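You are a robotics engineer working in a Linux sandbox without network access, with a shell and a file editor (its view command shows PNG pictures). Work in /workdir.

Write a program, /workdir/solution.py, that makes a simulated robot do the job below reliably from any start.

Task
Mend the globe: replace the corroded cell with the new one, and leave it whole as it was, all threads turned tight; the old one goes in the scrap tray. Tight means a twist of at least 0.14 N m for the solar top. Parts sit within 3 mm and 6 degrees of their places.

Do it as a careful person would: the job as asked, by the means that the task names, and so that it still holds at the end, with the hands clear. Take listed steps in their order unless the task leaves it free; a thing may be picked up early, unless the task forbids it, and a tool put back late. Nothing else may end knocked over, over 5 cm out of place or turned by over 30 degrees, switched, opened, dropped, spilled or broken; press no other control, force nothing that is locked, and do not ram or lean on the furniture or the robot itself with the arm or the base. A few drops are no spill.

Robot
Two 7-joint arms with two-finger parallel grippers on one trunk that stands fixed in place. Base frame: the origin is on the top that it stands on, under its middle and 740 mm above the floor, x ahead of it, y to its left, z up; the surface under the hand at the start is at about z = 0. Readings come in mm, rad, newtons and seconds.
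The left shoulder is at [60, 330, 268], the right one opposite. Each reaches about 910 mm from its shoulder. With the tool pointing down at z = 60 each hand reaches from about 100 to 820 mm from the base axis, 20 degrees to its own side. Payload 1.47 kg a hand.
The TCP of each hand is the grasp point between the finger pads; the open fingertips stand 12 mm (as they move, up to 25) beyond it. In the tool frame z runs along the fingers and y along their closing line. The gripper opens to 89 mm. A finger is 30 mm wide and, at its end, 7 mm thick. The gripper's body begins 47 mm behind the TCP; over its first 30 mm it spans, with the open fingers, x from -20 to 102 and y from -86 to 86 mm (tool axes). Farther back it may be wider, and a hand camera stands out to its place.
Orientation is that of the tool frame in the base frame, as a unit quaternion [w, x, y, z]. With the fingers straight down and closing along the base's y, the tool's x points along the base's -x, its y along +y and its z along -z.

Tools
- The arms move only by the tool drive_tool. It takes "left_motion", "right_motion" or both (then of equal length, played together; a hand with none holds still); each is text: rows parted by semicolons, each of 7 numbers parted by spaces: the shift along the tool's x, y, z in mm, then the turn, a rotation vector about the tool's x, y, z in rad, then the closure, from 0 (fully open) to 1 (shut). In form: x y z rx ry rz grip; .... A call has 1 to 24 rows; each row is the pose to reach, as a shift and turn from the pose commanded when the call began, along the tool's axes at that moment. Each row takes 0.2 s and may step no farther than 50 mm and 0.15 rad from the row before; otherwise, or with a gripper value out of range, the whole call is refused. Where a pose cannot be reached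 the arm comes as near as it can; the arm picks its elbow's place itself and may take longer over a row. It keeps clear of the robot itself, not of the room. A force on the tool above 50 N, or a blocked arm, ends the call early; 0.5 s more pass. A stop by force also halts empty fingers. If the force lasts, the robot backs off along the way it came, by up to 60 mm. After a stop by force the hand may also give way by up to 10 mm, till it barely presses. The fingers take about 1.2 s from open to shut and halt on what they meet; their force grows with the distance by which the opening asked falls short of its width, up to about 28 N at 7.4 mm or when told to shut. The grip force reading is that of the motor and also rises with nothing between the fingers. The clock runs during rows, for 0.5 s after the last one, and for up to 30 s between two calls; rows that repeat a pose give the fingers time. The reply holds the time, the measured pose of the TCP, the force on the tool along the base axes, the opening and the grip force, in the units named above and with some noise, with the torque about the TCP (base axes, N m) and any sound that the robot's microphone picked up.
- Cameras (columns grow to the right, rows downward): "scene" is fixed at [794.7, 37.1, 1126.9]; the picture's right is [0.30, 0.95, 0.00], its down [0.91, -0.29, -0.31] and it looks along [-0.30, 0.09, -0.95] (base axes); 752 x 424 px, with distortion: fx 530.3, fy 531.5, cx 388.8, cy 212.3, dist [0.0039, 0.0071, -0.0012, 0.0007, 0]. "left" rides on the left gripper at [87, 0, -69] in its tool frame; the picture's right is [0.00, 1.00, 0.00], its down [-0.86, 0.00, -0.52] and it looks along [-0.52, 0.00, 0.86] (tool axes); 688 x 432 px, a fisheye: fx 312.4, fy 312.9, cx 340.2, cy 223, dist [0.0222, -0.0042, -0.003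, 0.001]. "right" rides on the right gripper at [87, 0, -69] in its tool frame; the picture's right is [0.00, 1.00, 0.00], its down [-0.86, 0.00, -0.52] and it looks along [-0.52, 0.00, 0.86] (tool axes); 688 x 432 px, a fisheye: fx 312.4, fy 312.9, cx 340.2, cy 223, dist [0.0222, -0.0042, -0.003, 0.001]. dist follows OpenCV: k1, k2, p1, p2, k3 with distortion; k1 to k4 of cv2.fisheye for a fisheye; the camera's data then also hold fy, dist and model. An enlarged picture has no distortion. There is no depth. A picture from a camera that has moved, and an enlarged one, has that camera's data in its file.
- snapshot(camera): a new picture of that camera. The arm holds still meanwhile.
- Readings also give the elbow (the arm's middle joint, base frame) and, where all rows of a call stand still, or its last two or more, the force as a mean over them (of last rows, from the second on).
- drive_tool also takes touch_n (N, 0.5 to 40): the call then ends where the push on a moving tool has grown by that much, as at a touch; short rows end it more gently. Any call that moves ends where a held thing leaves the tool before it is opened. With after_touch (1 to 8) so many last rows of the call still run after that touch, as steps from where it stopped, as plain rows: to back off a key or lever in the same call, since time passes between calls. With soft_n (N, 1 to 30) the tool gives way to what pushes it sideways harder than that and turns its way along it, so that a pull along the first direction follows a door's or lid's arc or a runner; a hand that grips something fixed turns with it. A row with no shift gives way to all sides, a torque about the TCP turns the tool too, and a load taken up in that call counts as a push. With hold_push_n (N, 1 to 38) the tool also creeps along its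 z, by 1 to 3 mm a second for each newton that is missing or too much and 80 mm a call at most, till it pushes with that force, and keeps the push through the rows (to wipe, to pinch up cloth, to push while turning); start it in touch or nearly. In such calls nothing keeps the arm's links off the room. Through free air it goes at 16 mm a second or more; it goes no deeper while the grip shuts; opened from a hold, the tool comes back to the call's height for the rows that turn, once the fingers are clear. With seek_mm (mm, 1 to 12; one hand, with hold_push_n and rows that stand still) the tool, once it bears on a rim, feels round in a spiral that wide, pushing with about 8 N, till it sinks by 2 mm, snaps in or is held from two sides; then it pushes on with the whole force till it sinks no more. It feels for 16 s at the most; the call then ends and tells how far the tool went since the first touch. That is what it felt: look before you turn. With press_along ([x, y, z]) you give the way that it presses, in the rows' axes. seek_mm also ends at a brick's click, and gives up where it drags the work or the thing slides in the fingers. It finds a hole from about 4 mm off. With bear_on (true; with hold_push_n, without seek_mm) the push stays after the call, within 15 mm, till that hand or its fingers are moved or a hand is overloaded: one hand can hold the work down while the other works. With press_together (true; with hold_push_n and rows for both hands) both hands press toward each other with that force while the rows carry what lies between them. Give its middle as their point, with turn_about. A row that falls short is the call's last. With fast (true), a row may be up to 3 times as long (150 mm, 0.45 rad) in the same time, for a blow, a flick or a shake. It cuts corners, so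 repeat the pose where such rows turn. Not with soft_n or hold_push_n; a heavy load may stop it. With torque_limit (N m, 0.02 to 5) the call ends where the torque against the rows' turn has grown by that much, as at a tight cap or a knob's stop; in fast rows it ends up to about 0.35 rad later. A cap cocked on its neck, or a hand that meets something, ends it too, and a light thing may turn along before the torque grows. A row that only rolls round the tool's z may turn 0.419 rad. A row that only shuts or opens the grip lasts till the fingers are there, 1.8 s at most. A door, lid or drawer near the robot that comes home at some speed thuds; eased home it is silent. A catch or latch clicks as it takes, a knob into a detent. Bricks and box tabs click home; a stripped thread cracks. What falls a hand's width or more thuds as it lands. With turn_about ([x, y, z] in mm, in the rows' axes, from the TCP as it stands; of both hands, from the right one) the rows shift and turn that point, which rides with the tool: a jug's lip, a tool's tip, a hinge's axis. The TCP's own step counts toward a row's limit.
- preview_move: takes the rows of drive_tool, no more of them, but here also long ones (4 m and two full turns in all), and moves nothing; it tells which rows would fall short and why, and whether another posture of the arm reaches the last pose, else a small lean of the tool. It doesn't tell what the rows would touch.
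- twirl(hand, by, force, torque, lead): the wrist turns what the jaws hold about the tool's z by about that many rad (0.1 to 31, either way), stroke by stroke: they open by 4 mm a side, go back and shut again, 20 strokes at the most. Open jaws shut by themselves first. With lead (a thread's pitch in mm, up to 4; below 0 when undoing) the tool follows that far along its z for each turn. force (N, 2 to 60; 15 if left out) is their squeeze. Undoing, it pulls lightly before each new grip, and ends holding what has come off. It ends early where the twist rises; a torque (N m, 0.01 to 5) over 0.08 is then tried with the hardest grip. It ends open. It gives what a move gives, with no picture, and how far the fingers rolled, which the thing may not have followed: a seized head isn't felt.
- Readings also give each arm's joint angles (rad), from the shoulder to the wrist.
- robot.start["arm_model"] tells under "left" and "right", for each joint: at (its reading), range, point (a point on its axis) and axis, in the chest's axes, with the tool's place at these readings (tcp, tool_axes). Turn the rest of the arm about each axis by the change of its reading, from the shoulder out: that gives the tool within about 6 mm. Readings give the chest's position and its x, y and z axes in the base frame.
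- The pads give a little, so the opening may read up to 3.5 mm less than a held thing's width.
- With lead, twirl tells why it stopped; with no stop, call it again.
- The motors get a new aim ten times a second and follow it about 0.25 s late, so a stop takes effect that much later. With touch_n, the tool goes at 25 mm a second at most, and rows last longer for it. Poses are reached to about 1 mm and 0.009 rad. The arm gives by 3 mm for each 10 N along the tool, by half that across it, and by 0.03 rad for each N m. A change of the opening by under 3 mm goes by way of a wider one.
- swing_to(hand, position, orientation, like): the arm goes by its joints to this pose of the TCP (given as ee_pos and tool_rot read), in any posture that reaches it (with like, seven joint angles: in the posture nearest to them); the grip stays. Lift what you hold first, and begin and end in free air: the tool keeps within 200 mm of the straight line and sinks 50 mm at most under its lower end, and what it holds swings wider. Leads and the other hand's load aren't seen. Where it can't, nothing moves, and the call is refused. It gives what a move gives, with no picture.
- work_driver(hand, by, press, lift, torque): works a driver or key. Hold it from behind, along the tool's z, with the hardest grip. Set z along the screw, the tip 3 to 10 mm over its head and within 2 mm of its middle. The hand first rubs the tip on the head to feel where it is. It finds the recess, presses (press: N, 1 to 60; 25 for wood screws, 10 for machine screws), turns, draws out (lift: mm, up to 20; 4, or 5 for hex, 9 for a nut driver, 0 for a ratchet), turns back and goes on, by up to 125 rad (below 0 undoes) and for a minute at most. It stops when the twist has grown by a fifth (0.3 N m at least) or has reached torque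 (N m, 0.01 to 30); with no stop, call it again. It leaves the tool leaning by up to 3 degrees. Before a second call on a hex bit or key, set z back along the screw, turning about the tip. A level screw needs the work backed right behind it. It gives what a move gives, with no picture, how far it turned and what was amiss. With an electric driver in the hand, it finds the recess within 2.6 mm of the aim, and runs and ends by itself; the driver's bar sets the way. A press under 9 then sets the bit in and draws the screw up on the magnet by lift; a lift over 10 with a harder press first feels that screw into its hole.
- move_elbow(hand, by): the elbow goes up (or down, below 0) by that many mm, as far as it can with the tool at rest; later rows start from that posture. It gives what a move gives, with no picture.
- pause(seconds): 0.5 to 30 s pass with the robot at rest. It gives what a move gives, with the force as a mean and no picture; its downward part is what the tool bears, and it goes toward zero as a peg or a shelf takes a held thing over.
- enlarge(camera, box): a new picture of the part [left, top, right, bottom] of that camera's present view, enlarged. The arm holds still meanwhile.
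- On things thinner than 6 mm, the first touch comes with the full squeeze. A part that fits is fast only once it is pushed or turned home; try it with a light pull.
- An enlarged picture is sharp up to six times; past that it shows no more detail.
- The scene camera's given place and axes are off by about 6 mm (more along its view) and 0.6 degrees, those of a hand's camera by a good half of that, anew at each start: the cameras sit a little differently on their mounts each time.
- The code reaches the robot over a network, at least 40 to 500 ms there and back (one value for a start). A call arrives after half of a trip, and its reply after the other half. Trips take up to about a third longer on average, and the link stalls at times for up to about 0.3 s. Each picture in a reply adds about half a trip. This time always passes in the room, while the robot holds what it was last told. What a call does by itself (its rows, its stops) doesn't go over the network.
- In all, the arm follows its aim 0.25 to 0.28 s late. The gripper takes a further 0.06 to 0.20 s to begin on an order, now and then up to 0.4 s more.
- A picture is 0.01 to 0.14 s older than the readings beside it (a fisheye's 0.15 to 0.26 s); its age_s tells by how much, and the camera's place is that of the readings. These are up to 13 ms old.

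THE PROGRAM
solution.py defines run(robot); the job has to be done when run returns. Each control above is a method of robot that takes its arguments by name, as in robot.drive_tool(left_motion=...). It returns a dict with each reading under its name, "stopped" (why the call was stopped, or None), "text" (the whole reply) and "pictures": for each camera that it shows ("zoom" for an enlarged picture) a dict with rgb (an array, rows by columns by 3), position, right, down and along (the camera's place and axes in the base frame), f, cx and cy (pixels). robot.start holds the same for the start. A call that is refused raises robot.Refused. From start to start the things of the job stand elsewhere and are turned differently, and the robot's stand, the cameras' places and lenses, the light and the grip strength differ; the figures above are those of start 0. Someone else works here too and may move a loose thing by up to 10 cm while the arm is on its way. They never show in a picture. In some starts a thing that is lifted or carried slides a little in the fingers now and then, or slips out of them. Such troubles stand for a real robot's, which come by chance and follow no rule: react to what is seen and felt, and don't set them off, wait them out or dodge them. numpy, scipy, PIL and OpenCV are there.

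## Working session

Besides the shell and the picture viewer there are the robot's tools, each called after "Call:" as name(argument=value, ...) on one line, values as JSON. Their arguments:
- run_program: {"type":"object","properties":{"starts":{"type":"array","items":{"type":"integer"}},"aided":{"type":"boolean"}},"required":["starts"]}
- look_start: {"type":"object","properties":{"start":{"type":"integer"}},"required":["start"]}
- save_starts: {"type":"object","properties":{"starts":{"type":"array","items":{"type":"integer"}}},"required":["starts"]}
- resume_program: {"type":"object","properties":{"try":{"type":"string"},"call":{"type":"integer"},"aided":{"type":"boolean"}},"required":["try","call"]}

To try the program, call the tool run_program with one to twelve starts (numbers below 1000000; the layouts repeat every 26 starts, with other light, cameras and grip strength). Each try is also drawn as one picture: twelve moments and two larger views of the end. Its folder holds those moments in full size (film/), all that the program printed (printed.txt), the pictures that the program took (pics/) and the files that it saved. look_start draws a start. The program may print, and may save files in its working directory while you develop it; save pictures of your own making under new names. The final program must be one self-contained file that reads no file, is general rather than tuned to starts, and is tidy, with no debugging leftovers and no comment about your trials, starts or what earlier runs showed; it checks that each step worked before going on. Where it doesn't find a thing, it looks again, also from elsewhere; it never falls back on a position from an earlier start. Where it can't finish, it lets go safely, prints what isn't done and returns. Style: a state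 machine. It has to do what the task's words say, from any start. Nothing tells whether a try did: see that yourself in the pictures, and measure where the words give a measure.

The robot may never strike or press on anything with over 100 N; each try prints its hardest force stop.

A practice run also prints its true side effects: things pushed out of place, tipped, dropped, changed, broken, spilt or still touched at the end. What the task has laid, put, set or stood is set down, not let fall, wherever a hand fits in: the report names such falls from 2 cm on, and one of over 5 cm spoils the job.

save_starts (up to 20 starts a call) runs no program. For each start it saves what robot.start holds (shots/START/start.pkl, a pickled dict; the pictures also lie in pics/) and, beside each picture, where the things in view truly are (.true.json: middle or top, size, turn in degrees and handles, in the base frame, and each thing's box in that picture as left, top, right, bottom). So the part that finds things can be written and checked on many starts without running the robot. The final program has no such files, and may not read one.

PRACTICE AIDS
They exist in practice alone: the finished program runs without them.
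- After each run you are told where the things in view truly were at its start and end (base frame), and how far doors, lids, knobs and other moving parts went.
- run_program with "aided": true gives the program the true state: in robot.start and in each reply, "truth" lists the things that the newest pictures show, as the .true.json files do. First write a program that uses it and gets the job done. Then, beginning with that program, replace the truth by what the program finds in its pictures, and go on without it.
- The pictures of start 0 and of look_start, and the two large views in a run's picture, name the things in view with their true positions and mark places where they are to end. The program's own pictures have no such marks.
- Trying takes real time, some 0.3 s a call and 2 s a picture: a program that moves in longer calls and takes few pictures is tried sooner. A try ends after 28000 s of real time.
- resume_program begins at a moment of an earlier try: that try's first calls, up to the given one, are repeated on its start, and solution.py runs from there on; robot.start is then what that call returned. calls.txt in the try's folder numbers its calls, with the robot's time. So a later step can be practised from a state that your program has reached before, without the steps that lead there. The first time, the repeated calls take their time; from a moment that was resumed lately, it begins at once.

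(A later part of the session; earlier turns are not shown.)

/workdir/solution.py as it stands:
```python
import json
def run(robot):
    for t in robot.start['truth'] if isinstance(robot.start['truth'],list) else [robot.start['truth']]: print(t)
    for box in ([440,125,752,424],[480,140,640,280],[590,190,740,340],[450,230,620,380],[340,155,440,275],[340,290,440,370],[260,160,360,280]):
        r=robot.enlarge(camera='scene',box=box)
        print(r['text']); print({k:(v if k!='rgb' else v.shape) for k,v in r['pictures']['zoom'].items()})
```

```bash
cd /workdir; ls runs/003_start19 runs/003_start19/pics; cat > w/tile.py <<'E'
import sys, cv2, numpy as np
# tile.py out cols width files...
out,cols,w=sys.argv[1],int(sys.argv[2]),int(sys.argv[3])
ims=[]
for f in sys.argv[4:]:
    im=cv2.imread(f); h=int(im.shape[0]*w/im.shape[1]); im=cv2.resize(im,(w,h),interpolation=cv2.INTER_AREA if w<im.shape[1] else cv2.INTER_CUBIC)
    cv2.putText(im,'/'.join(f.split('/')[-3:]).replace('/pics','')[-30:],(3,14),0,0.45,(0,255,255),1); ims.append(im)
H=max(i.shape[0] for i in ims)
ims=[np.pad(i,((0,H-i.shape[0]),(0,0),(0,0))) for i in ims]
while len(ims)%cols: ims.append(ims[0]*0)
cv2.imwrite(out,np.vstack([np.hstack(ims[i:i+cols]) for i in range(0,len(ims),cols)]))
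E
python3 w/tile.py w/t.png 2 752 runs/003_start19/pics/*zoom*.png
```

```text
runs/003_start19:
calls.txt
film
film.png
pics
printed.txt
solution.py

runs/003_start19/pics:
000_left.json
000_left.png
000_right.json
000_right.png
000_scene.json
000_scene.png
001_zoom.json
001_zoom.png
002_zoom.json
002_zoom.png
003_zoom.json
003_zoom.png
004_zoom.json
004_zoom.png
005_zoom.json
005_zoom.png
006_zoom.json
006_zoom.png
007_zoom.json
007_zoom.png
```

View /workdir/w/t.png

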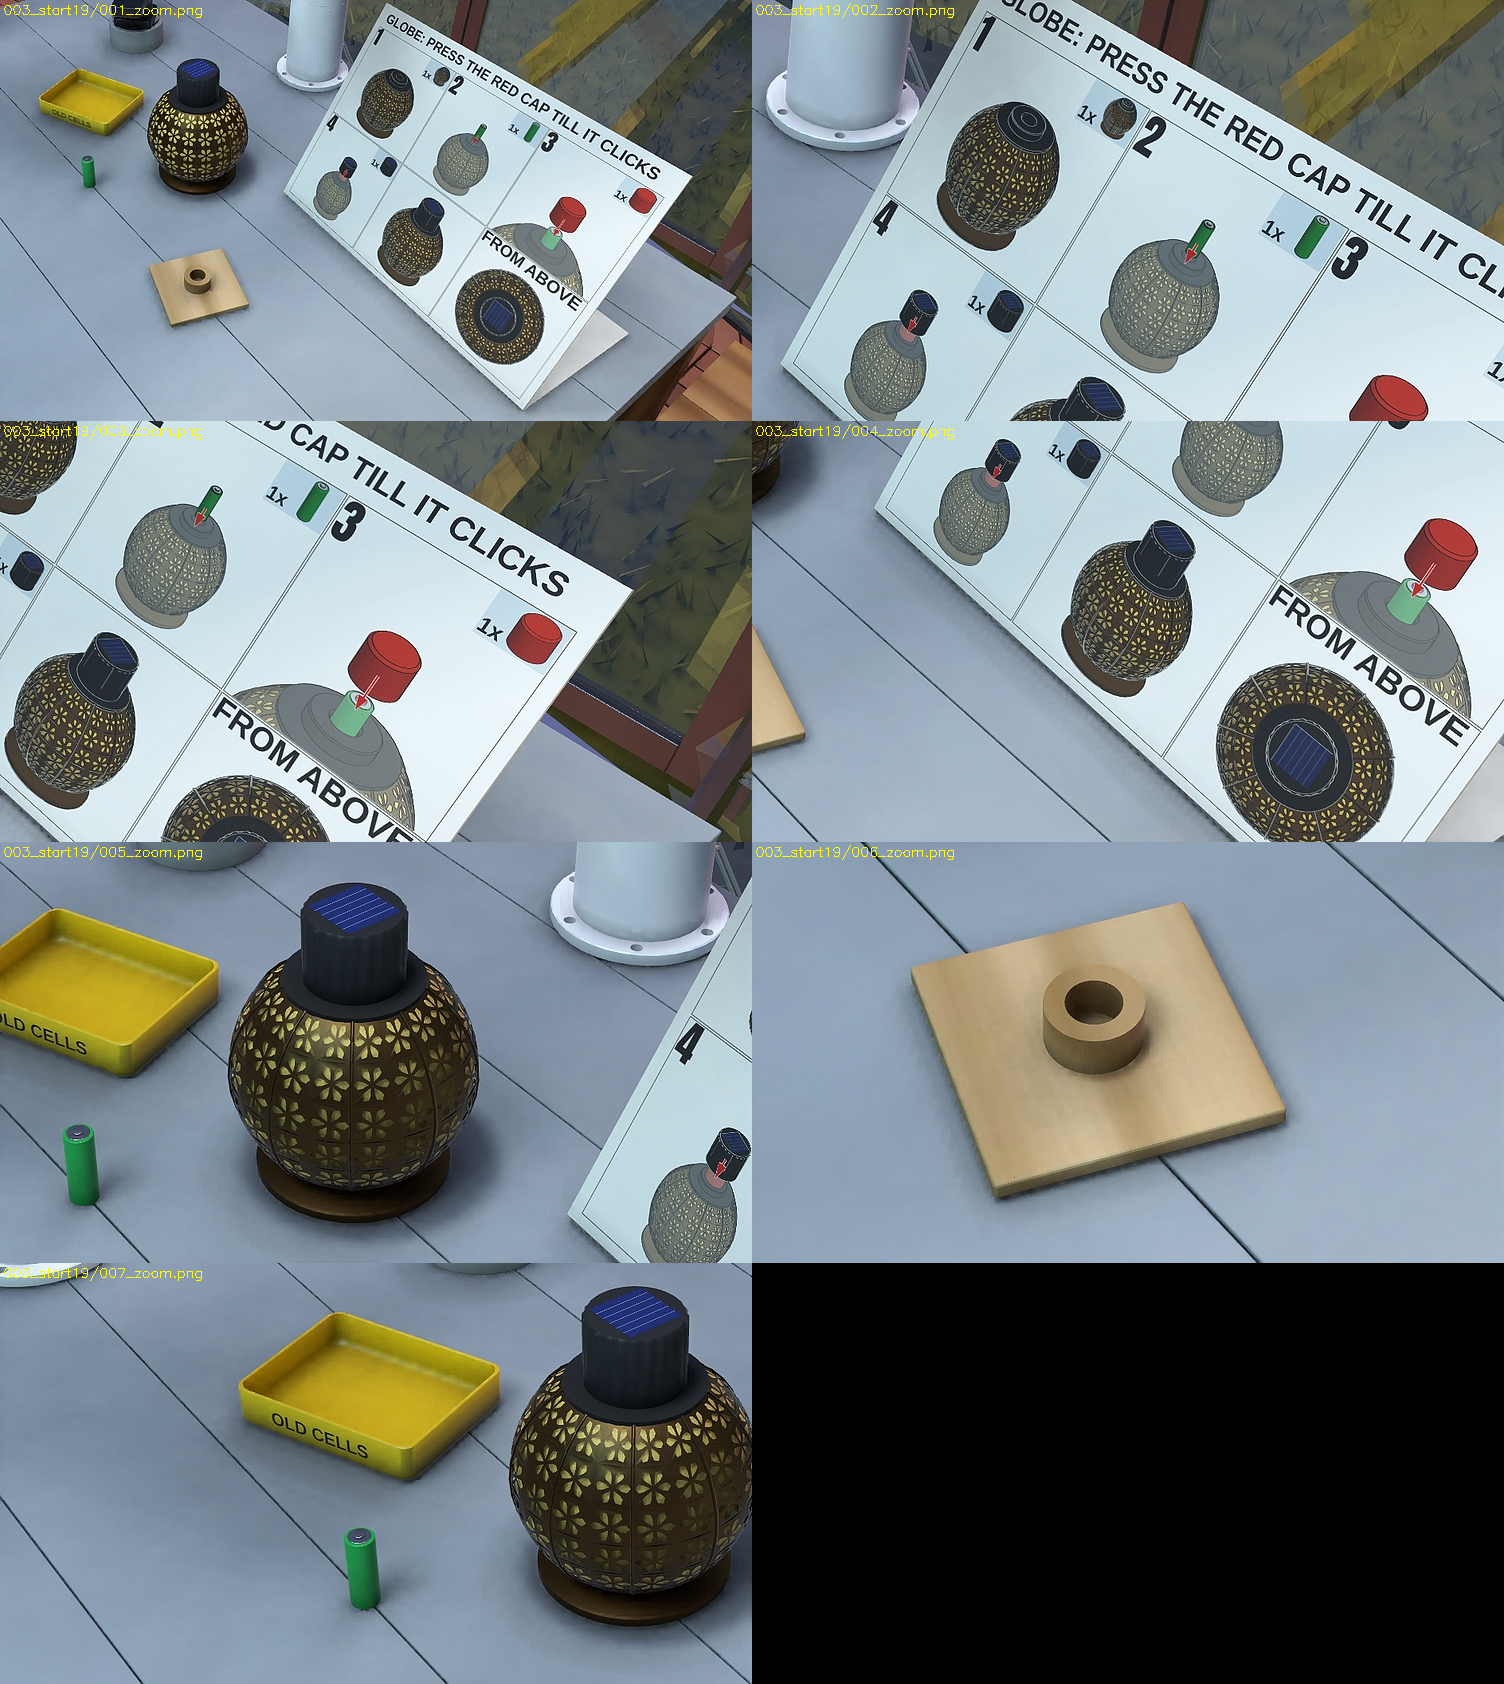

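```bash
cd /workdir; cat > w/base.py <<'E'
import json, math
import numpy as np
from scipy.spatial.transform import Rotation as Rot
np.set_printoptions(precision=2,suppress=True,linewidth=200)
def q2R(q): return Rot.from_quat([q[1],q[2],q[3],q[0]]).as_matrix()
def R2q(R):
    x,y,z,w=Rot.from_matrix(R).as_quat(); return [float(w),float(x),float(y),float(z)]
def down(yaw):
    return Rot.from_euler('z',yaw).as_matrix()@np.diag([-1.,1,-1])
class B:
    def __init__(s,robot,grip=None):
        s.r=robot; s.last=robot.start; s.g=dict(left=0,right=0); s.T={}
        if grip: s.g.update(grip)
        s.note(robot.start)
    def note(s,r,tag=None,h=None):
        if 'left_ee_pos' in r: s.last=r
        for t in r.get('truth',[]) or []:
            s.T[t['name']]=t
        if tag:
            hs=[h] if h else ['left','right']
            print(f"[{tag}] t={r.get('time')} stopped={r['stopped']}",*[f"{h} p={r[h+'_ee_pos']} F={r[h+'_force']} M={r[h+'_torque']} w={r[h+'_grip_width']} gf={r[h+'_grasp_force']} j7={r[h+'_joint angles'][6]}" for h in hs])
            for l in r['text'].split('\n'):
                if not l.startswith(('left_','right_','time','chest')): print('     >',l)
        return r
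    def pose(s,h): return np.array(s.last[h+'_ee_pos'],float),q2R(s.last[h+'_tool_rot'])
    def rows(s,h,rows,tag=None,**kw):
        txt='; '.join(' '.join(f'{v:.4f}' for v in r) for r in rows); s.g[h]=rows[-1][6]
        return s.note(s.r.drive_tool(**{h+'_motion':txt},**kw),tag,h)
    def move(s,h,p=None,R=None,g=None,step=40,tag=None,hold=0,**kw):
        p0,R0=s.pose(h); p=p0 if p is None else np.array(p,float); R=R0 if R is None else R
        d=R0.T@(p-p0); rv=Rot.from_matrix(R0.T@R).as_rotvec(); g=s.g[h] if g is None else g
        n=max(1,math.ceil(np.linalg.norm(d)/step),math.ceil(np.linalg.norm(rv)/0.14))
        return s.rows(h,[[*(d*k/n),*(rv*k/n),g] for k in list(range(1,n+1))+[n]*hold],tag,**kw)
    def rel(s,h,d,step=40,tag=None,hold=0,g=None,**kw):
        p0,R0=s.pose(h); d=R0.T@np.array(d,float); n=max(1,math.ceil(np.linalg.norm(d)/step)); g=s.g[h] if g is None else g
        return s.rows(h,[[*(d*k/n),0,0,0,g] for k in list(range(1,n+1))+[n]*hold],tag,**kw)
    def grip(s,h,g,tag=None): return s.rows(h,[[0]*6+[g]]*3,tag)
    def truth(s,cam='scene'):
        s.note(s.r.snapshot(camera=cam))
        for n,t in s.T.items():
            if 'leaflet' not in n: print('   T',{k:v for k,v in t.items() if k!='box'})
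E
cat w/base.py - > solution.py <<'E'
def run(robot):
    b=B(robot); h='right'
    L=np.array(b.T['solar top']['centre'])
    b.move('left',[200,330,400],tag='park')
    b.move(h,[L[0],L[1],300],down(0),tag='above')
    b.truth(h)
    b.move(h,[L[0],L[1],164],down(0),tag='down')
    b.truth(h)
    b.grip(h,1,'grip')
    b.truth()
    for k in range(6):
        b.rows(h,[[0,0,0,0,0,-0.05,1]]*4,'turn')
    b.truth()
E
```

```text
(no output)
```

Call:
run_program(starts=[19], aided=true)

```text
start 19: the program ran to its end; ended at 18 s after 14 calls; force stops 0; side effects: globe top is still touched; picture: runs/004_start19/film.png
truly, at the start (base frame, mm): globe lantern middle [358.0, 172.0, 72.0], turned 48.0 degrees; new cell middle [415.0, 22.0, 25.0], turned 175.0 degrees; solar top middle [358.0, 172.0, 156.0], turned 48.0 degrees; scrap tray top [229.0, -24.0, 4.0], turned 69.0 degrees; scrap tray middle [229.0, -24.0, 14.0], turned 69.0 degrees; globe lantern leaflet middle [485.0, 513.0, 133.0], turned 42.0 degrees
truly, at the end (base frame, mm): globe lantern middle [358.0, 172.0, 72.0], turned 48.0 degrees; new cell middle [415.0, 22.0, 25.0], turned 175.0 degrees; solar top middle [358.0, 172.0, 156.0], turned 65.0 degrees; scrap tray top [229.0, -24.0, 4.0], turned 69.0 degrees; cell board middle [587.0, 208.0, 12.0], turned 27.0 degrees; scrap tray middle [229.0, -24.0, 14.0], turned 69.0 degrees; globe lantern leaflet middle [485.0, 513.0, 133.0], turned 42.0 degrees
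, 'yaw': 48.0, 'tilt': 0, 'foot_top_z': [0.0, 144.0]}
   T {'name': 'new cell', 'centre': [415.0, 22.0, 25.0], 'size': [18.0, 18.0, 50.0], 'yaw': 175.0, 'tilt': 0, 'foot_top_z': [0.0, 50.0]}
   T {'name': 'solar top', 'centre': [358.0, 172.0, 156.0], 'size': [58.0, 58.0, 44.0], 'yaw': 48.0, 'tilt': 0, 'foot_top_z': [134.0, 178.0]}
   T {'name': 'scrap tray', 'centre': [229.0, -24.0, 14.0], 'size': [140.0, 110.0, 28.0], 'yaw': 69.0, 'tilt': 0, 'foot_top_z': [0.0, 28.0]}
   T {'name': 'cell board', 'centre': [587.0, 208.0, 12.0], 'size': [100.0, 100.0, 24.0], 'yaw': 27.0, 'tilt': 0, 'foot_top_z': [0.0, 24.0]}
[turn] t=10.1 stopped=None right p=[357.6, 172.1, 164.9] F=[-0.9, -3.4, 1.9] M=[-0.17, -0.03, -0.22] w=58.1 gf=27.8 j7=-2.065
     > right joints allow a turn about the tool's z of: [5.76, -1.047]
[turn] t=11.6 stopped=None right p=[357.7, 172.0, 165.0] F=[-1.8, -3.6, 2.5] M=[-0.17, 0.01, -0.24] w=58.1 gf=27.0 j7=-2.112
     > right joints allow a turn about the tool's z of: [5.76, -1.047]
[turn] t=13.1 stopped=None right p=[357.7, 172.0, 165.0] F=[-2.0, -2.8, -0.2] M=[-0.18, -0.11, -0.2] w=58.1 gf=27.2 j7=-2.176
     > right joints allow a turn about the tool's z of: [5.76, -1.396]
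[turn] t=14.6 stopped=None right p=[357.7, 172.0, 165.1] F=[-1.0, -3.7, 1.4] M=[-0.01, -0.01, -0.21] w=58.1 gf=27.4 j7=-2.22
     > right joints allow a turn about the tool's z of: [5.585, -0.873]
[turn] t=16.1 stopped=None right p=[357.8, 172.0, 165.1] F=[-0.8, -4.7, 1.1] M=[0.05, 0.0, -0.2] w=58.1 gf=26.8 j7=-2.272
     > right joints allow a turn about the tool's z of: [5.934, -0.873]
[turn] t=17.6 stopped=None right p=[357.9, 172.0, 165.1] F=[-0.7, -3.7, 0.9] M=[-0.01, 0.01, -0.11] w=58.1 gf=27.8 j7=-2.321
     > right joints allow a turn about the tool's z of: [5.934, -1.222]
   T {'name': 'globe lantern', 'centre': [358.0, 172.0, 72.0], 'size': [143.0, 143.0, 144.0], 'yaw': 48.0, 'tilt': 0, 'foot_top_z': [0.0, 144.0]}
   T {'name': 'new cell', 'centre': [415.0, 22.0, 25.0], 'size': [18.0, 18.0, 50.0], 'yaw': 175.0, 'tilt': 0, 'foot_top_z': [0.0, 50.0]}
   T {'name': 'solar top', 'centre': [358.0, 172.0, 156.0], 'size': [58.0, 58.0, 44.0], 'yaw': 65.0, 'tilt': 0, 'foot_top_z': [134.0, 178.0]}
   T {'name': 'scrap tray', 'centre': [229.0, -24.0, 14.0], 'size': [140.0, 110.0, 28.0], 'yaw': 69.0, 'tilt': 0, 'foot_top_z': [0.0, 28.0]}
   T {'name': 'cell board', 'centre': [587.0, 208.0, 12.0], 'size': [100.0, 100.0, 24.0], 'yaw': 27.0, 'tilt': 0, 'foot_top_z': [0.0, 24.0]}
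```

```bash
cd /workdir; cat runs/004_start19/printed.txt | head -30; cat runs/004_start19/calls.txt; cat w/base.py - > solution.py <<'E'
def run(robot):
    b=B(robot,dict(right=1)); h='right'
    for k in range(8):
        b.rows(h,[[0,0,0,0,0,-0.4*i,1] for i in (1,2)]+[[0,0,0,0,0,-0.8,1]]*2,'turn') if k==0 else None
    b.truth()
    for k in range(4):
        r=b.note(robot.twirl(hand=h,by=-3.14,force=20,lead=-3),'twirl',h)
        b.truth()
E
```

```text
[park] t=1.7 stopped=None left p=[198.9, 329.4, 400.4] F=[0.3, 0.2, -0.3] M=[-0.02, -0.01, 0.02] w=88.6 gf=0.1 j7=-2.393
     > left joints allow a turn about the tool's z of: [2.793, -6.283]
[above] t=3.9 stopped=None right p=[358.2, 171.5, 299.0] F=[0.2, 0.5, 0.4] M=[-0.03, 0.0, -0.01] w=89.0 gf=0.0 j7=-2.053
     > right joints allow a turn about the tool's z of: [5.236, -1.047]
   T {'name': 'globe lantern', 'centre': [358.0, 172.0, 72.0], 'size': [143.0, 143.0, 144.0], 'yaw': 48.0, 'tilt': 0, 'foot_top_z': [0.0, 144.0]}
   T {'name': 'new cell', 'centre': [415.0, 22.0, 25.0], 'size': [18.0, 18.0, 50.0], 'yaw': 175.0, 'tilt': 0, 'foot_top_z': [0.0, 50.0]}
   T {'name': 'solar top', 'centre': [358.0, 172.0, 156.0], 'size': [58.0, 58.0, 44.0], 'yaw': 48.0, 'tilt': 0, 'foot_top_z': [134.0, 178.0]}
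   T {'name': 'scrap tray', 'centre': [229.0, -24.0, 14.0], 'size': [140.0, 110.0, 28.0], 'yaw': 69.0, 'tilt': 0, 'foot_top_z': [0.0, 28.0]}
   T {'name': 'cell board', 'centre': [587.0, 208.0, 12.0], 'size': [100.0, 100.0, 24.0], 'yaw': 27.0, 'tilt': 0, 'foot_top_z': [0.0, 24.0]}
[down] t=5.8 stopped=None right p=[357.3, 174.3, 163.9] F=[0.0, -0.1, 0.1] M=[0.0, 0.01, 0.01] w=89.0 gf=0.1 j7=-2.026
     > right joints allow a turn about the tool's z of: [5.76, -1.047]
   T {'name': 'globe lantern', 'centre': [358.0, 172.0, 72.0], 'size': [143.0, 143.0, 144.0], 'yaw': 48.0, 'tilt': 0, 'foot_top_z': [0.0, 144.0]}
   T {'name': 'new cell', 'centre': [415.0, 22.0, 25.0], 'size': [18.0, 18.0, 50.0], 'yaw': 175.0, 'tilt': 0, 'foot_top_z': [0.0, 50.0]}
   T {'name': 'solar top', 'centre': [358.0, 172.0, 156.0], 'size': [58.0, 58.0, 44.0], 'yaw': 48.0, 'tilt': 0, 'foot_top_z': [134.0, 178.0]}
   T {'name': 'scrap tray', 'centre': [229.0, -24.0, 14.0], 'size': [140.0, 110.0, 28.0], 'yaw': 69.0, 'tilt': 0, 'foot_top_z': [0.0, 28.0]}
   T {'name': 'cell board', 'centre': [587.0, 208.0, 12.0], 'size': [100.0, 100.0, 24.0], 'yaw': 27.0, 'tilt': 0, 'foot_top_z': [0.0, 24.0]}
[grip] t=8.3 stopped=None right p=[357.6, 172.1, 164.9] F=[-1.0, -4.3, 1.6] M=[-0.22, -0.05, 0.04] w=58.1 gf=27.2 j7=-2.026
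     > right joints allow a turn about the tool's z of: [5.76, -1.047]
   T {'name': 'globe lantern', 'centre': [358.0, 172.0, 72.0], 'size': [143.0, 143.0, 144.0], 'yaw': 48.0, 'tilt': 0, 'foot_top_z': [0.0, 144.0]}
   T {'name': 'new cell', 'centre': [415.0, 22.0, 25.0], 'size': [18.0, 18.0, 50.0], 'yaw': 175.0, 'tilt': 0, 'foot_top_z': [0.0, 50.0]}
   T {'name': 'solar top', 'centre': [358.0, 172.0, 156.0], 'size': [58.0, 58.0, 44.0], 'yaw': 48.0, 'tilt': 0, 'foot_top_z': [134.0, 178.0]}
   T {'name': 'scrap tray', 'centre': [229.0, -24.0, 14.0], 'size': [140.0, 110.0, 28.0], 'yaw': 69.0, 'tilt': 0, 'foot_top_z': [0.0, 28.0]}
   T {'name': 'cell board', 'centre': [587.0, 208.0, 12.0], 'size': [100.0, 100.0, 24.0], 'yaw': 27.0, 'tilt': 0, 'foot_top_z': [0.0, 24.0]}
[turn] t=10.1 stopped=None right p=[357.6, 172.1, 164.9] F=[-0.9, -3.4, 1.9] M=[-0.17, -0.03, -0.22] w=58.1 gf=27.8 j7=-2.065
     > right joints allow a turn about the tool's z of: [5.76, -1.047]
[turn] t=11.6 stopped=None right p=[357.7, 172.0, 165.0] F=[-1.8, -3.6, 2.5] M=[-0.17, 0.01, -0.24] w=58.1 gf=27.0 j7=-2.112
     > right joints allow a turn about the tool's z of: [5.76, -1.047]
[turn] t=13.1 stopped=None right p=[357.7, 172.0, 165.0] F=[-2.0, -2.8, -0.2] M=[-0.18, -0.11, -0.2] w=58.1 gf=27.2 j7=-2.176
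     > right joints allow a turn about the tool's z of: [5.76, -1.396]
[turn] t=14.6 stopped=None right p=[357.7, 172.0, 165.1] F=[-1.0, -3.7, 1.4] M=[-0.01, -0.01, -0.21] w=58.1 gf=27.4 j7=-2.22
1 1.7 s drive_tool
2 3.9 s drive_tool
3 4.1 s snapshot
4 5.8 s drive_tool
5 6.0 s snapshot
6 8.3 s drive_tool
7 8.4 s snapshot
8 10.1 s drive_tool
9 11.6 s drive_tool
10 13.1 s drive_tool
11 14.6 s drive_tool
12 16.1 s drive_tool
13 17.6 s drive_tool
14 17.8 s snapshot
```

Call:
resume_program(try="runs/004_start19", call=14, aided=true)

```text
start 19: the program ran to its end; ended at 98 s after 10 calls; force stops 0; side effects: globe top is still touched; picture: runs/005_start19/film.png
truly, at the start (base frame, mm): globe lantern middle [358.0, 172.0, 72.0], turned 48.0 degrees; new cell middle [415.0, 22.0, 25.0], turned 175.0 degrees; solar top middle [358.0, 172.0, 156.0], turned 48.0 degrees; scrap tray top [229.0, -24.0, 4.0], turned 69.0 degrees; scrap tray middle [229.0, -24.0, 14.0], turned 69.0 degrees; globe lantern leaflet middle [485.0, 513.0, 133.0], turned 42.0 degrees
truly, at the end (base frame, mm): globe lantern middle [358.0, 172.0, 72.0], turned 48.0 degrees; new cell middle [415.0, 22.0, 25.0], turned 175.0 degrees; solar top middle [358.0, 173.0, 167.0], turned 111.0 degrees; scrap tray top [229.0, -24.0, 4.0], turned 69.0 degrees; cell board middle [587.0, 208.0, 12.0], turned 27.0 degrees; scrap tray middle [229.0, -24.0, 14.0], turned 69.0 degrees; globe lantern leaflet middle [485.0, 513.0, 133.0], turned 42.0 degrees
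l', 'centre': [415.0, 22.0, 25.0], 'size': [18.0, 18.0, 50.0], 'yaw': 175.0, 'tilt': 0, 'foot_top_z': [0.0, 50.0]}
   T {'name': 'solar top', 'centre': [358.0, 172.0, 160.0], 'size': [58.0, 58.0, 44.0], 'yaw': 111.0, 'tilt': 0, 'foot_top_z': [138.0, 182.0]}
   T {'name': 'scrap tray', 'centre': [229.0, -24.0, 14.0], 'size': [140.0, 110.0, 28.0], 'yaw': 69.0, 'tilt': 0, 'foot_top_z': [0.0, 28.0]}
   T {'name': 'cell board', 'centre': [587.0, 208.0, 12.0], 'size': [100.0, 100.0, 24.0], 'yaw': 27.0, 'tilt': 0, 'foot_top_z': [0.0, 24.0]}
[twirl] t=80.0 stopped=it has come off its thread and is still held right p=[358.2, 172.3, 175.2] F=[0.5, 0.8, 0.0] M=[0.0, 0.01, 0.04] w=58.2 gf=26.8 j7=-2.957
     > fingers rolled: -3.142
     > strokes: 2
     > stopped: it has come off its thread and is still held
   T {'name': 'globe lantern', 'centre': [358.0, 172.0, 72.0], 'size': [143.0, 143.0, 144.0], 'yaw': 48.0, 'tilt': 0, 'foot_top_z': [0.0, 144.0]}
   T {'name': 'new cell', 'centre': [415.0, 22.0, 25.0], 'size': [18.0, 18.0, 50.0], 'yaw': 175.0, 'tilt': 0, 'foot_top_z': [0.0, 50.0]}
   T {'name': 'solar top', 'centre': [358.0, 172.0, 165.0], 'size': [58.0, 58.0, 44.0], 'yaw': -69.0, 'tilt': 0, 'foot_top_z': [143.0, 188.0]}
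   T {'name': 'scrap tray', 'centre': [229.0, -24.0, 14.0], 'size': [140.0, 110.0, 28.0], 'yaw': 69.0, 'tilt': 0, 'foot_top_z': [0.0, 28.0]}
   T {'name': 'cell board', 'centre': [587.0, 208.0, 12.0], 'size': [100.0, 100.0, 24.0], 'yaw': 27.0, 'tilt': 0, 'foot_top_z': [0.0, 24.0]}
[twirl] t=97.3 stopped=it has come off its thread and is still held right p=[357.8, 172.3, 181.4] F=[-1.3, 0.3, 0.1] M=[0.01, -0.01, -0.04] w=58.2 gf=27.6 j7=-2.943
     > fingers rolled: -3.142
     > strokes: 2
     > stopped: it has come off its thread and is still held
   T {'name': 'globe lantern', 'centre': [358.0, 172.0, 72.0], 'size': [143.0, 143.0, 144.0], 'yaw': 48.0, 'tilt': 0, 'foot_top_z': [0.0, 144.0]}
   T {'name': 'new cell', 'centre': [415.0, 22.0, 25.0], 'size': [18.0, 18.0, 50.0], 'yaw': 175.0, 'tilt': 0, 'foot_top_z': [0.0, 50.0]}
   T {'name': 'solar top', 'centre': [358.0, 173.0, 167.0], 'size': [58.0, 58.0, 44.0], 'yaw': 111.0, 'tilt': 0, 'foot_top_z': [145.0, 189.0]}
   T {'name': 'scrap tray', 'centre': [229.0, -24.0, 14.0], 'size': [140.0, 110.0, 28.0], 'yaw': 69.0, 'tilt': 0, 'foot_top_z': [0.0, 28.0]}
   T {'name': 'cell board', 'centre': [587.0, 208.0, 12.0], 'size': [100.0, 100.0, 24.0], 'yaw': 27.0, 'tilt': 0, 'foot_top_z': [0.0, 24.0]}
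```

```bash
cd /workdir; grep -v -e "new cell" -e "scrap" -e "cell board" runs/005_start19/printed.txt; cat runs/005_start19/calls.txt | tail -12;  python3 w/tile.py w/t.png 2 688 runs/004_start19/pics/*right*.png; ls runs/004_start19/pics runs/005_start19/pics
```

```text
[turn] t=19.2 stopped=None right p=[358.2, 171.8, 165.2] F=[-0.3, -3.6, 1.3] M=[-0.19, -0.08, -0.02] w=57.9 gf=27.2 j7=-3.06
     > right joints allow a turn about the tool's z of: [6.283, 0.0]
   T {'name': 'globe lantern', 'centre': [358.0, 172.0, 72.0], 'size': [143.0, 143.0, 144.0], 'yaw': 48.0, 'tilt': 0, 'foot_top_z': [0.0, 144.0]}
   T {'name': 'solar top', 'centre': [358.0, 172.0, 157.0], 'size': [58.0, 58.0, 44.0], 'yaw': 111.0, 'tilt': 0, 'foot_top_z': [135.0, 179.0]}
[twirl] t=50.3 stopped=None right p=[358.5, 172.1, 167.1] F=[0.2, 0.0, 0.1] M=[0.0, -0.02, -0.02] w=72.4 gf=0.0 j7=-0.033
     > fingers rolled: -3.142
     > strokes: 3
   T {'name': 'globe lantern', 'centre': [358.0, 172.0, 72.0], 'size': [143.0, 143.0, 144.0], 'yaw': 48.0, 'tilt': 0, 'foot_top_z': [0.0, 144.0]}
   T {'name': 'solar top', 'centre': [358.0, 172.0, 158.0], 'size': [58.0, 58.0, 44.0], 'yaw': -69.0, 'tilt': 0, 'foot_top_z': [136.0, 180.0]}
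[twirl] t=62.2 stopped=None right p=[358.1, 171.9, 168.7] F=[-0.9, -0.1, 0.0] M=[0.01, -0.01, 0.03] w=72.4 gf=0.0 j7=-2.981
     > fingers rolled: -3.142
     > strokes: 2
   T {'name': 'globe lantern', 'centre': [358.0, 172.0, 72.0], 'size': [143.0, 143.0, 144.0], 'yaw': 48.0, 'tilt': 0, 'foot_top_z': [0.0, 144.0]}
   T {'name': 'solar top', 'centre': [358.0, 172.0, 160.0], 'size': [58.0, 58.0, 44.0], 'yaw': 111.0, 'tilt': 0, 'foot_top_z': [138.0, 182.0]}
[twirl] t=80.0 stopped=it has come off its thread and is still held right p=[358.2, 172.3, 175.2] F=[0.5, 0.8, 0.0] M=[0.0, 0.01, 0.04] w=58.2 gf=26.8 j7=-2.957
     > fingers rolled: -3.142
     > strokes: 2
     > stopped: it has come off its thread and is still held
   T {'name': 'globe lantern', 'centre': [358.0, 172.0, 72.0], 'size': [143.0, 143.0, 144.0], 'yaw': 48.0, 'tilt': 0, 'foot_top_z': [0.0, 144.0]}
   T {'name': 'solar top', 'centre': [358.0, 172.0, 165.0], 'size': [58.0, 58.0, 44.0], 'yaw': -69.0, 'tilt': 0, 'foot_top_z': [143.0, 188.0]}
[twirl] t=97.3 stopped=it has come off its thread and is still held right p=[357.8, 172.3, 181.4] F=[-1.3, 0.3, 0.1] M=[0.01, -0.01, -0.04] w=58.2 gf=27.6 j7=-2.943
     > fingers rolled: -3.142
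     > strokes: 2
     > stopped: it has come off its thread and is still held
   T {'name': 'globe lantern', 'centre': [358.0, 172.0, 72.0], 'size': [143.0, 143.0, 144.0], 'yaw': 48.0, 'tilt': 0, 'foot_top_z': [0.0, 144.0]}
   T {'name': 'solar top', 'centre': [358.0, 173.0, 167.0], 'size': [58.0, 58.0, 44.0], 'yaw': 111.0, 'tilt': 0, 'foot_top_z': [145.0, 189.0]}
13 17.4 s drive_tool
14 17.6 s snapshot
15 19.2 s drive_tool
16 19.4 s snapshot
17 50.3 s twirl
18 50.5 s snapshot
19 62.2 s twirl
20 62.4 s snapshot
21 80.0 s twirl
22 80.2 s snapshot
23 97.3 s twirl
24 97.5 s snapshot
runs/004_start19/pics:
000_left.json
000_left.png
000_right.json
000_right.png
000_scene.json
000_scene.png
003_right.json
003_right.png
006_right.json
006_right.png
008_scene.json
008_scene.png
016_scene.json
016_scene.png

runs/005_start19/pics:
018_scene.json
018_scene.png
020_scene.json
020_scene.png
023_scene.json
023_scene.png
026_scene.json
026_scene.png
029_scene.json
029_scene.png
032_scene.json
032_scene.png
```

View /workdir/w/t.png

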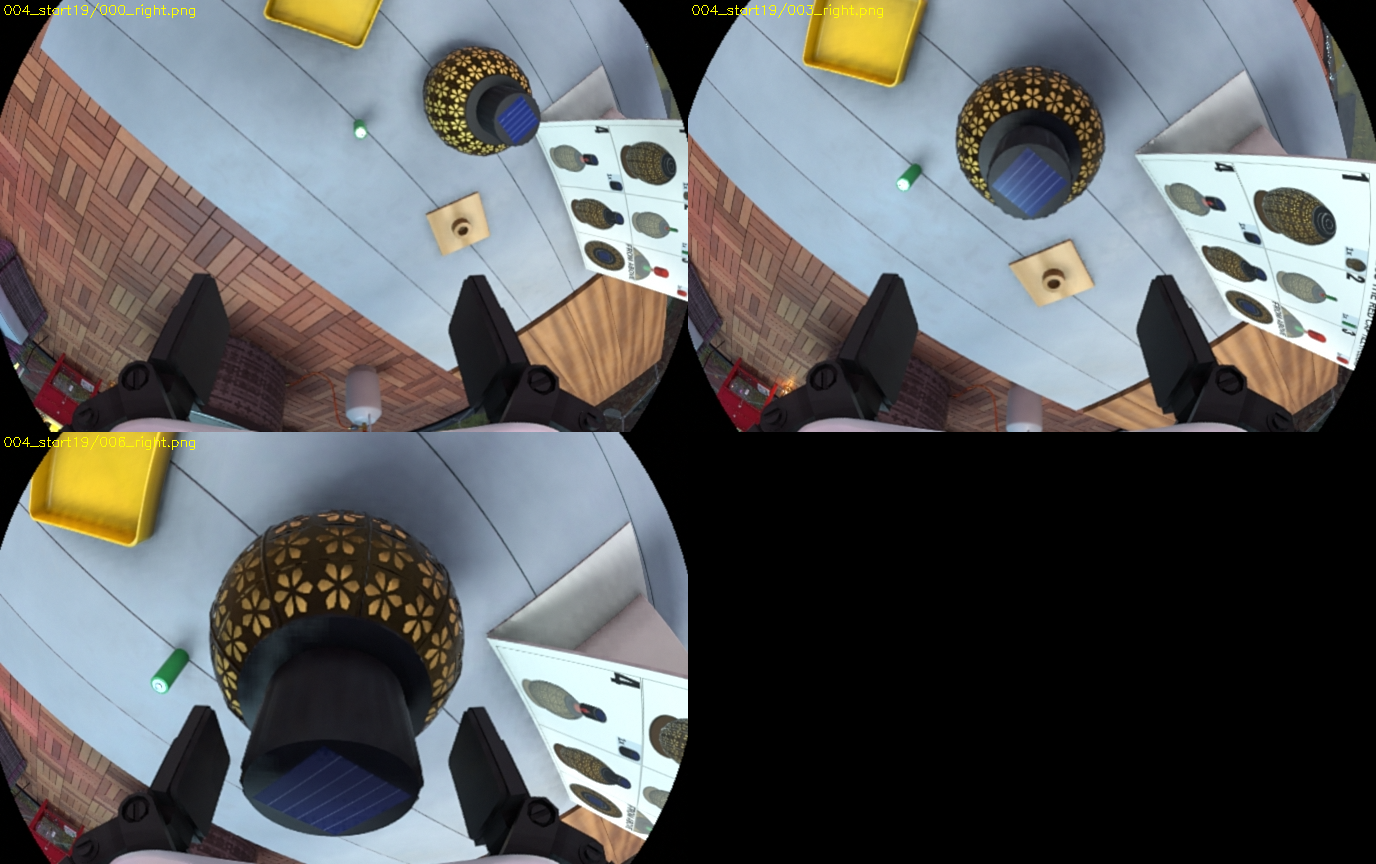

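```bash
cd /workdir; sed -i "s/if 'leaflet' not in n: print/if n not in ('globe lantern leaflet','scrap tray','cell board'): print/" w/base.py; cat w/base.py - > solution.py <<'E'
def run(robot):
    b=B(robot,dict(right=1)); h='right'
    b.rel(h,[0,0,60],tag='lift',hold=2)
    b.truth()
    robot.enlarge(camera='scene',box=[340,135,440,235])
    p,R=b.pose(h)
    b.move(h,[480,-120,240],tag='over')
    b.move(h,[480,-120,45],tag='over')
    b.rel(h,[0,0,-30],step=3,touch_n=3,tag='touch')
    b.truth()
    b.grip(h,0,'open')
    b.rel(h,[0,0,200])
    b.truth()
    b.move(h,[358,172,260],down(0),tag='above')
    b.truth(h)
    b.move(h,[358,172,200],down(0),tag='above')
    b.truth(h)
    robot.enlarge(camera=h,box=[240,130,440,330])
    robot.enlarge(camera='scene',box=[350,155,420,215])
E
```

```text
(no output)
```

Call:
resume_program(try="runs/005_start19", call=21, aided=true)

```text
start 19: the program ran to its end; ended at 98 s after 16 calls; force stops 0; side effects: none; picture: runs/006_start19/film.png
truly, at the start (base frame, mm): globe lantern middle [358.0, 172.0, 72.0], turned 48.0 degrees; new cell middle [415.0, 22.0, 25.0], turned 175.0 degrees; solar top middle [358.0, 172.0, 156.0], turned 48.0 degrees; scrap tray top [229.0, -24.0, 4.0], turned 69.0 degrees; scrap tray middle [229.0, -24.0, 14.0], turned 69.0 degrees; globe lantern leaflet middle [485.0, 513.0, 133.0], turned 42.0 degrees
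truly, at the end (base frame, mm): globe lantern middle [358.0, 172.0, 72.0], turned 48.0 degrees; new cell middle [415.0, 22.0, 25.0], turned 175.0 degrees; contact cap middle [358.0, 172.0, 157.0], turned 48.0 degrees; solar top middle [480.0, -119.0, 22.0], turned -69.0 degrees; scrap tray top [229.0, -24.0, 4.0], turned 69.0 degrees; cell board middle [587.0, 208.0, 12.0], turned 27.0 degrees; scrap tray middle [229.0, -24.0, 14.0], turned 69.0 degrees; globe lantern leaflet middle [485.0, 513.0, 133.0], turned 42.0 degrees
[58.0, 58.0, 44.0], 'yaw': -69.0, 'tilt': 0, 'foot_top_z': [0.0, 44.0]}
   T {'name': 'contact cap', 'centre': [358.0, 172.0, 157.0], 'size': [34.0, 34.0, 26.0], 'yaw': 48.0, 'tilt': 0, 'foot_top_z': [144.0, 170.0]}
[open] t=90.5 stopped=None right p=[480.1, -119.8, 32.0] F=[-0.1, -0.1, 0.5] M=[0.01, 0.04, 0.02] w=88.6 gf=0.1 j7=-2.953
     > right joints allow a turn about the tool's z of: [6.283, 0.0]
   T {'name': 'globe lantern', 'centre': [358.0, 172.0, 72.0], 'size': [143.0, 143.0, 144.0], 'yaw': 48.0, 'tilt': 0, 'foot_top_z': [0.0, 144.0]}
   T {'name': 'new cell', 'centre': [415.0, 22.0, 25.0], 'size': [18.0, 18.0, 50.0], 'yaw': 175.0, 'tilt': 0, 'foot_top_z': [0.0, 50.0]}
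   T {'name': 'solar top', 'centre': [480.0, -119.0, 22.0], 'size': [58.0, 58.0, 44.0], 'yaw': -69.0, 'tilt': 0, 'foot_top_z': [0.0, 44.0]}
   T {'name': 'contact cap', 'centre': [358.0, 172.0, 157.0], 'size': [34.0, 34.0, 26.0], 'yaw': 48.0, 'tilt': 0, 'foot_top_z': [144.0, 170.0]}
[above] t=95.2 stopped=None right p=[357.6, 171.0, 258.8] F=[-1.1, 0.0, -1.9] M=[-0.01, 0.02, 0.01] w=88.6 gf=0.0 j7=-1.674
     > right joints allow a turn about the tool's z of: [5.061, -1.571]
   T {'name': 'globe lantern', 'centre': [358.0, 172.0, 72.0], 'size': [143.0, 143.0, 144.0], 'yaw': 48.0, 'tilt': 0, 'foot_top_z': [0.0, 144.0]}
   T {'name': 'new cell', 'centre': [415.0, 22.0, 25.0], 'size': [18.0, 18.0, 50.0], 'yaw': 175.0, 'tilt': 0, 'foot_top_z': [0.0, 50.0]}
   T {'name': 'solar top', 'centre': [480.0, -119.0, 22.0], 'size': [58.0, 58.0, 44.0], 'yaw': -69.0, 'tilt': 0, 'foot_top_z': [0.0, 44.0]}
   T {'name': 'contact cap', 'centre': [358.0, 172.0, 157.0], 'size': [34.0, 34.0, 26.0], 'yaw': 48.0, 'tilt': 0, 'foot_top_z': [144.0, 170.0]}
[above] t=96.7 stopped=None right p=[358.8, 172.5, 200.9] F=[-0.7, 0.3, -0.8] M=[0.01, -0.02, 0.01] w=88.6 gf=0.1 j7=-1.642
     > right joints allow a turn about the tool's z of: [5.061, -1.571]
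   T {'name': 'globe lantern', 'centre': [358.0, 172.0, 72.0], 'size': [143.0, 143.0, 144.0], 'yaw': 48.0, 'tilt': 0, 'foot_top_z': [0.0, 144.0]}
   T {'name': 'new cell', 'centre': [415.0, 22.0, 25.0], 'size': [18.0, 18.0, 50.0], 'yaw': 175.0, 'tilt': 0, 'foot_top_z': [0.0, 50.0]}
   T {'name': 'solar top', 'centre': [480.0, -119.0, 22.0], 'size': [58.0, 58.0, 44.0], 'yaw': -69.0, 'tilt': 0, 'foot_top_z': [0.0, 44.0]}
   T {'name': 'contact cap', 'centre': [358.0, 172.0, 157.0], 'size': [34.0, 34.0, 26.0], 'yaw': 48.0, 'tilt': 0, 'foot_top_z': [144.0, 170.0]}
```

```bash
cd /workdir; d=$(ls -d runs/* | tail -1); cat $d/printed.txt; python3 w/tile.py w/t.png 2 752 $(ls $d/pics/*.png | grep -v scene)
```

```text
[lift] t=81.5 stopped=None right p=[360.4, 171.1, 234.9] F=[-0.1, -0.2, -0.4] M=[0.0, 0.0, -0.01] w=57.9 gf=27.2 j7=-2.993
     > right joints allow a turn about the tool's z of: [6.283, -0.349]
   T {'name': 'globe lantern', 'centre': [358.0, 172.0, 72.0], 'size': [143.0, 143.0, 144.0], 'yaw': 48.0, 'tilt': 0, 'foot_top_z': [0.0, 144.0]}
   T {'name': 'new cell', 'centre': [415.0, 22.0, 25.0], 'size': [18.0, 18.0, 50.0], 'yaw': 175.0, 'tilt': 0, 'foot_top_z': [0.0, 50.0]}
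   T {'name': 'solar top', 'centre': [360.0, 171.0, 225.0], 'size': [58.0, 58.0, 44.0], 'yaw': -69.0, 'tilt': 0, 'foot_top_z': [203.0, 247.0]}
   T {'name': 'contact cap', 'centre': [358.0, 172.0, 157.0], 'size': [34.0, 34.0, 26.0], 'yaw': 48.0, 'tilt': 0, 'foot_top_z': [144.0, 170.0]}
[over] t=84.5 stopped=None right p=[477.1, -120.0, 242.7] F=[-0.4, 0.5, -0.3] M=[-0.02, -0.02, -0.03] w=57.9 gf=27.3 j7=-3.065
     > right joints allow a turn about the tool's z of: [6.283, 0.0]
[over] t=86.2 stopped=None right p=[479.0, -119.6, 43.5] F=[0.5, 0.0, -1.0] M=[-0.06, -0.02, 0.0] w=57.9 gf=27.2 j7=-2.957
     > right joints allow a turn about the tool's z of: [6.283, 0.0]
[touch] t=88.2 stopped=stopped in row 6 (right hand): the force on the tool changed by as much as was asked; the commanded pose now lies on the row's line, as far along as the tool got right p=[480.0, -119.7, 32.1] F=[0.3, 0.1, 0.7] M=[0.0, 0.06, -0.01] w=57.9 gf=27.2 j7=-2.955
     > right joints allow a turn about the tool's z of: [6.283, 0.0]
     > stopped in row 6 (right hand): the force on the tool changed by as much as was asked; the commanded pose now lies on the row's line, as far along as the tool got
   T {'name': 'globe lantern', 'centre': [358.0, 172.0, 72.0], 'size': [143.0, 143.0, 144.0], 'yaw': 48.0, 'tilt': 0, 'foot_top_z': [0.0, 144.0]}
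   T {'name': 'new cell', 'centre': [415.0, 22.0, 25.0], 'size': [18.0, 18.0, 50.0], 'yaw': 175.0, 'tilt': 0, 'foot_top_z': [0.0, 50.0]}
   T {'name': 'solar top', 'centre': [480.0, -119.0, 22.0], 'size': [58.0, 58.0, 44.0], 'yaw': -69.0, 'tilt': 0, 'foot_top_z': [0.0, 44.0]}
   T {'name': 'contact cap', 'centre': [358.0, 172.0, 157.0], 'size': [34.0, 34.0, 26.0], 'yaw': 48.0, 'tilt': 0, 'foot_top_z': [144.0, 170.0]}
[open] t=90.5 stopped=None right p=[480.1, -119.8, 32.0] F=[-0.1, -0.1, 0.5] M=[0.01, 0.04, 0.02] w=88.6 gf=0.1 j7=-2.953
     > right joints allow a turn about the tool's z of: [6.283, 0.0]
   T {'name': 'globe lantern', 'centre': [358.0, 172.0, 72.0], 'size': [143.0, 143.0, 144.0], 'yaw': 48.0, 'tilt': 0, 'foot_top_z': [0.0, 144.0]}
   T {'name': 'new cell', 'centre': [415.0, 22.0, 25.0], 'size': [18.0, 18.0, 50.0], 'yaw': 175.0, 'tilt': 0, 'foot_top_z': [0.0, 50.0]}
   T {'name': 'solar top', 'centre': [480.0, -119.0, 22.0], 'size': [58.0, 58.0, 44.0], 'yaw': -69.0, 'tilt': 0, 'foot_top_z': [0.0, 44.0]}
   T {'name': 'contact cap', 'centre': [358.0, 172.0, 157.0], 'size': [34.0, 34.0, 26.0], 'yaw': 48.0, 'tilt': 0, 'foot_top_z': [144.0, 170.0]}
[above] t=95.2 stopped=None right p=[357.6, 171.0, 258.8] F=[-1.1, 0.0, -1.9] M=[-0.01, 0.02, 0.01] w=88.6 gf=0.0 j7=-1.674
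     > right joints allow a turn about the tool's z of: [5.061, -1.571]
   T {'name': 'globe lantern', 'centre': [358.0, 172.0, 72.0], 'size': [143.0, 143.0, 144.0], 'yaw': 48.0, 'tilt': 0, 'foot_top_z': [0.0, 144.0]}
   T {'name': 'new cell', 'centre': [415.0, 22.0, 25.0], 'size': [18.0, 18.0, 50.0], 'yaw': 175.0, 'tilt': 0, 'foot_top_z': [0.0, 50.0]}
   T {'name': 'solar top', 'centre': [480.0, -119.0, 22.0], 'size': [58.0, 58.0, 44.0], 'yaw': -69.0, 'tilt': 0, 'foot_top_z': [0.0, 44.0]}
   T {'name': 'contact cap', 'centre': [358.0, 172.0, 157.0], 'size': [34.0, 34.0, 26.0], 'yaw': 48.0, 'tilt': 0, 'foot_top_z': [144.0, 170.0]}
[above] t=96.7 stopped=None right p=[358.8, 172.5, 200.9] F=[-0.7, 0.3, -0.8] M=[0.01, -0.02, 0.01] w=88.6 gf=0.1 j7=-1.642
     > right joints allow a turn about the tool's z of: [5.061, -1.571]
   T {'name': 'globe lantern', 'centre': [358.0, 172.0, 72.0], 'size': [143.0, 143.0, 144.0], 'yaw': 48.0, 'tilt': 0, 'foot_top_z': [0.0, 144.0]}
   T {'name': 'new cell', 'centre': [415.0, 22.0, 25.0], 'size': [18.0, 18.0, 50.0], 'yaw': 175.0, 'tilt': 0, 'foot_top_z': [0.0, 50.0]}
   T {'name': 'solar top', 'centre': [480.0, -119.0, 22.0], 'size': [58.0, 58.0, 44.0], 'yaw': -69.0, 'tilt': 0, 'foot_top_z': [0.0, 44.0]}
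   T {'name': 'contact cap', 'centre': [358.0, 172.0, 157.0], 'size': [34.0, 34.0, 26.0], 'yaw': 48.0, 'tilt': 0, 'foot_top_z': [144.0, 170.0]}
```

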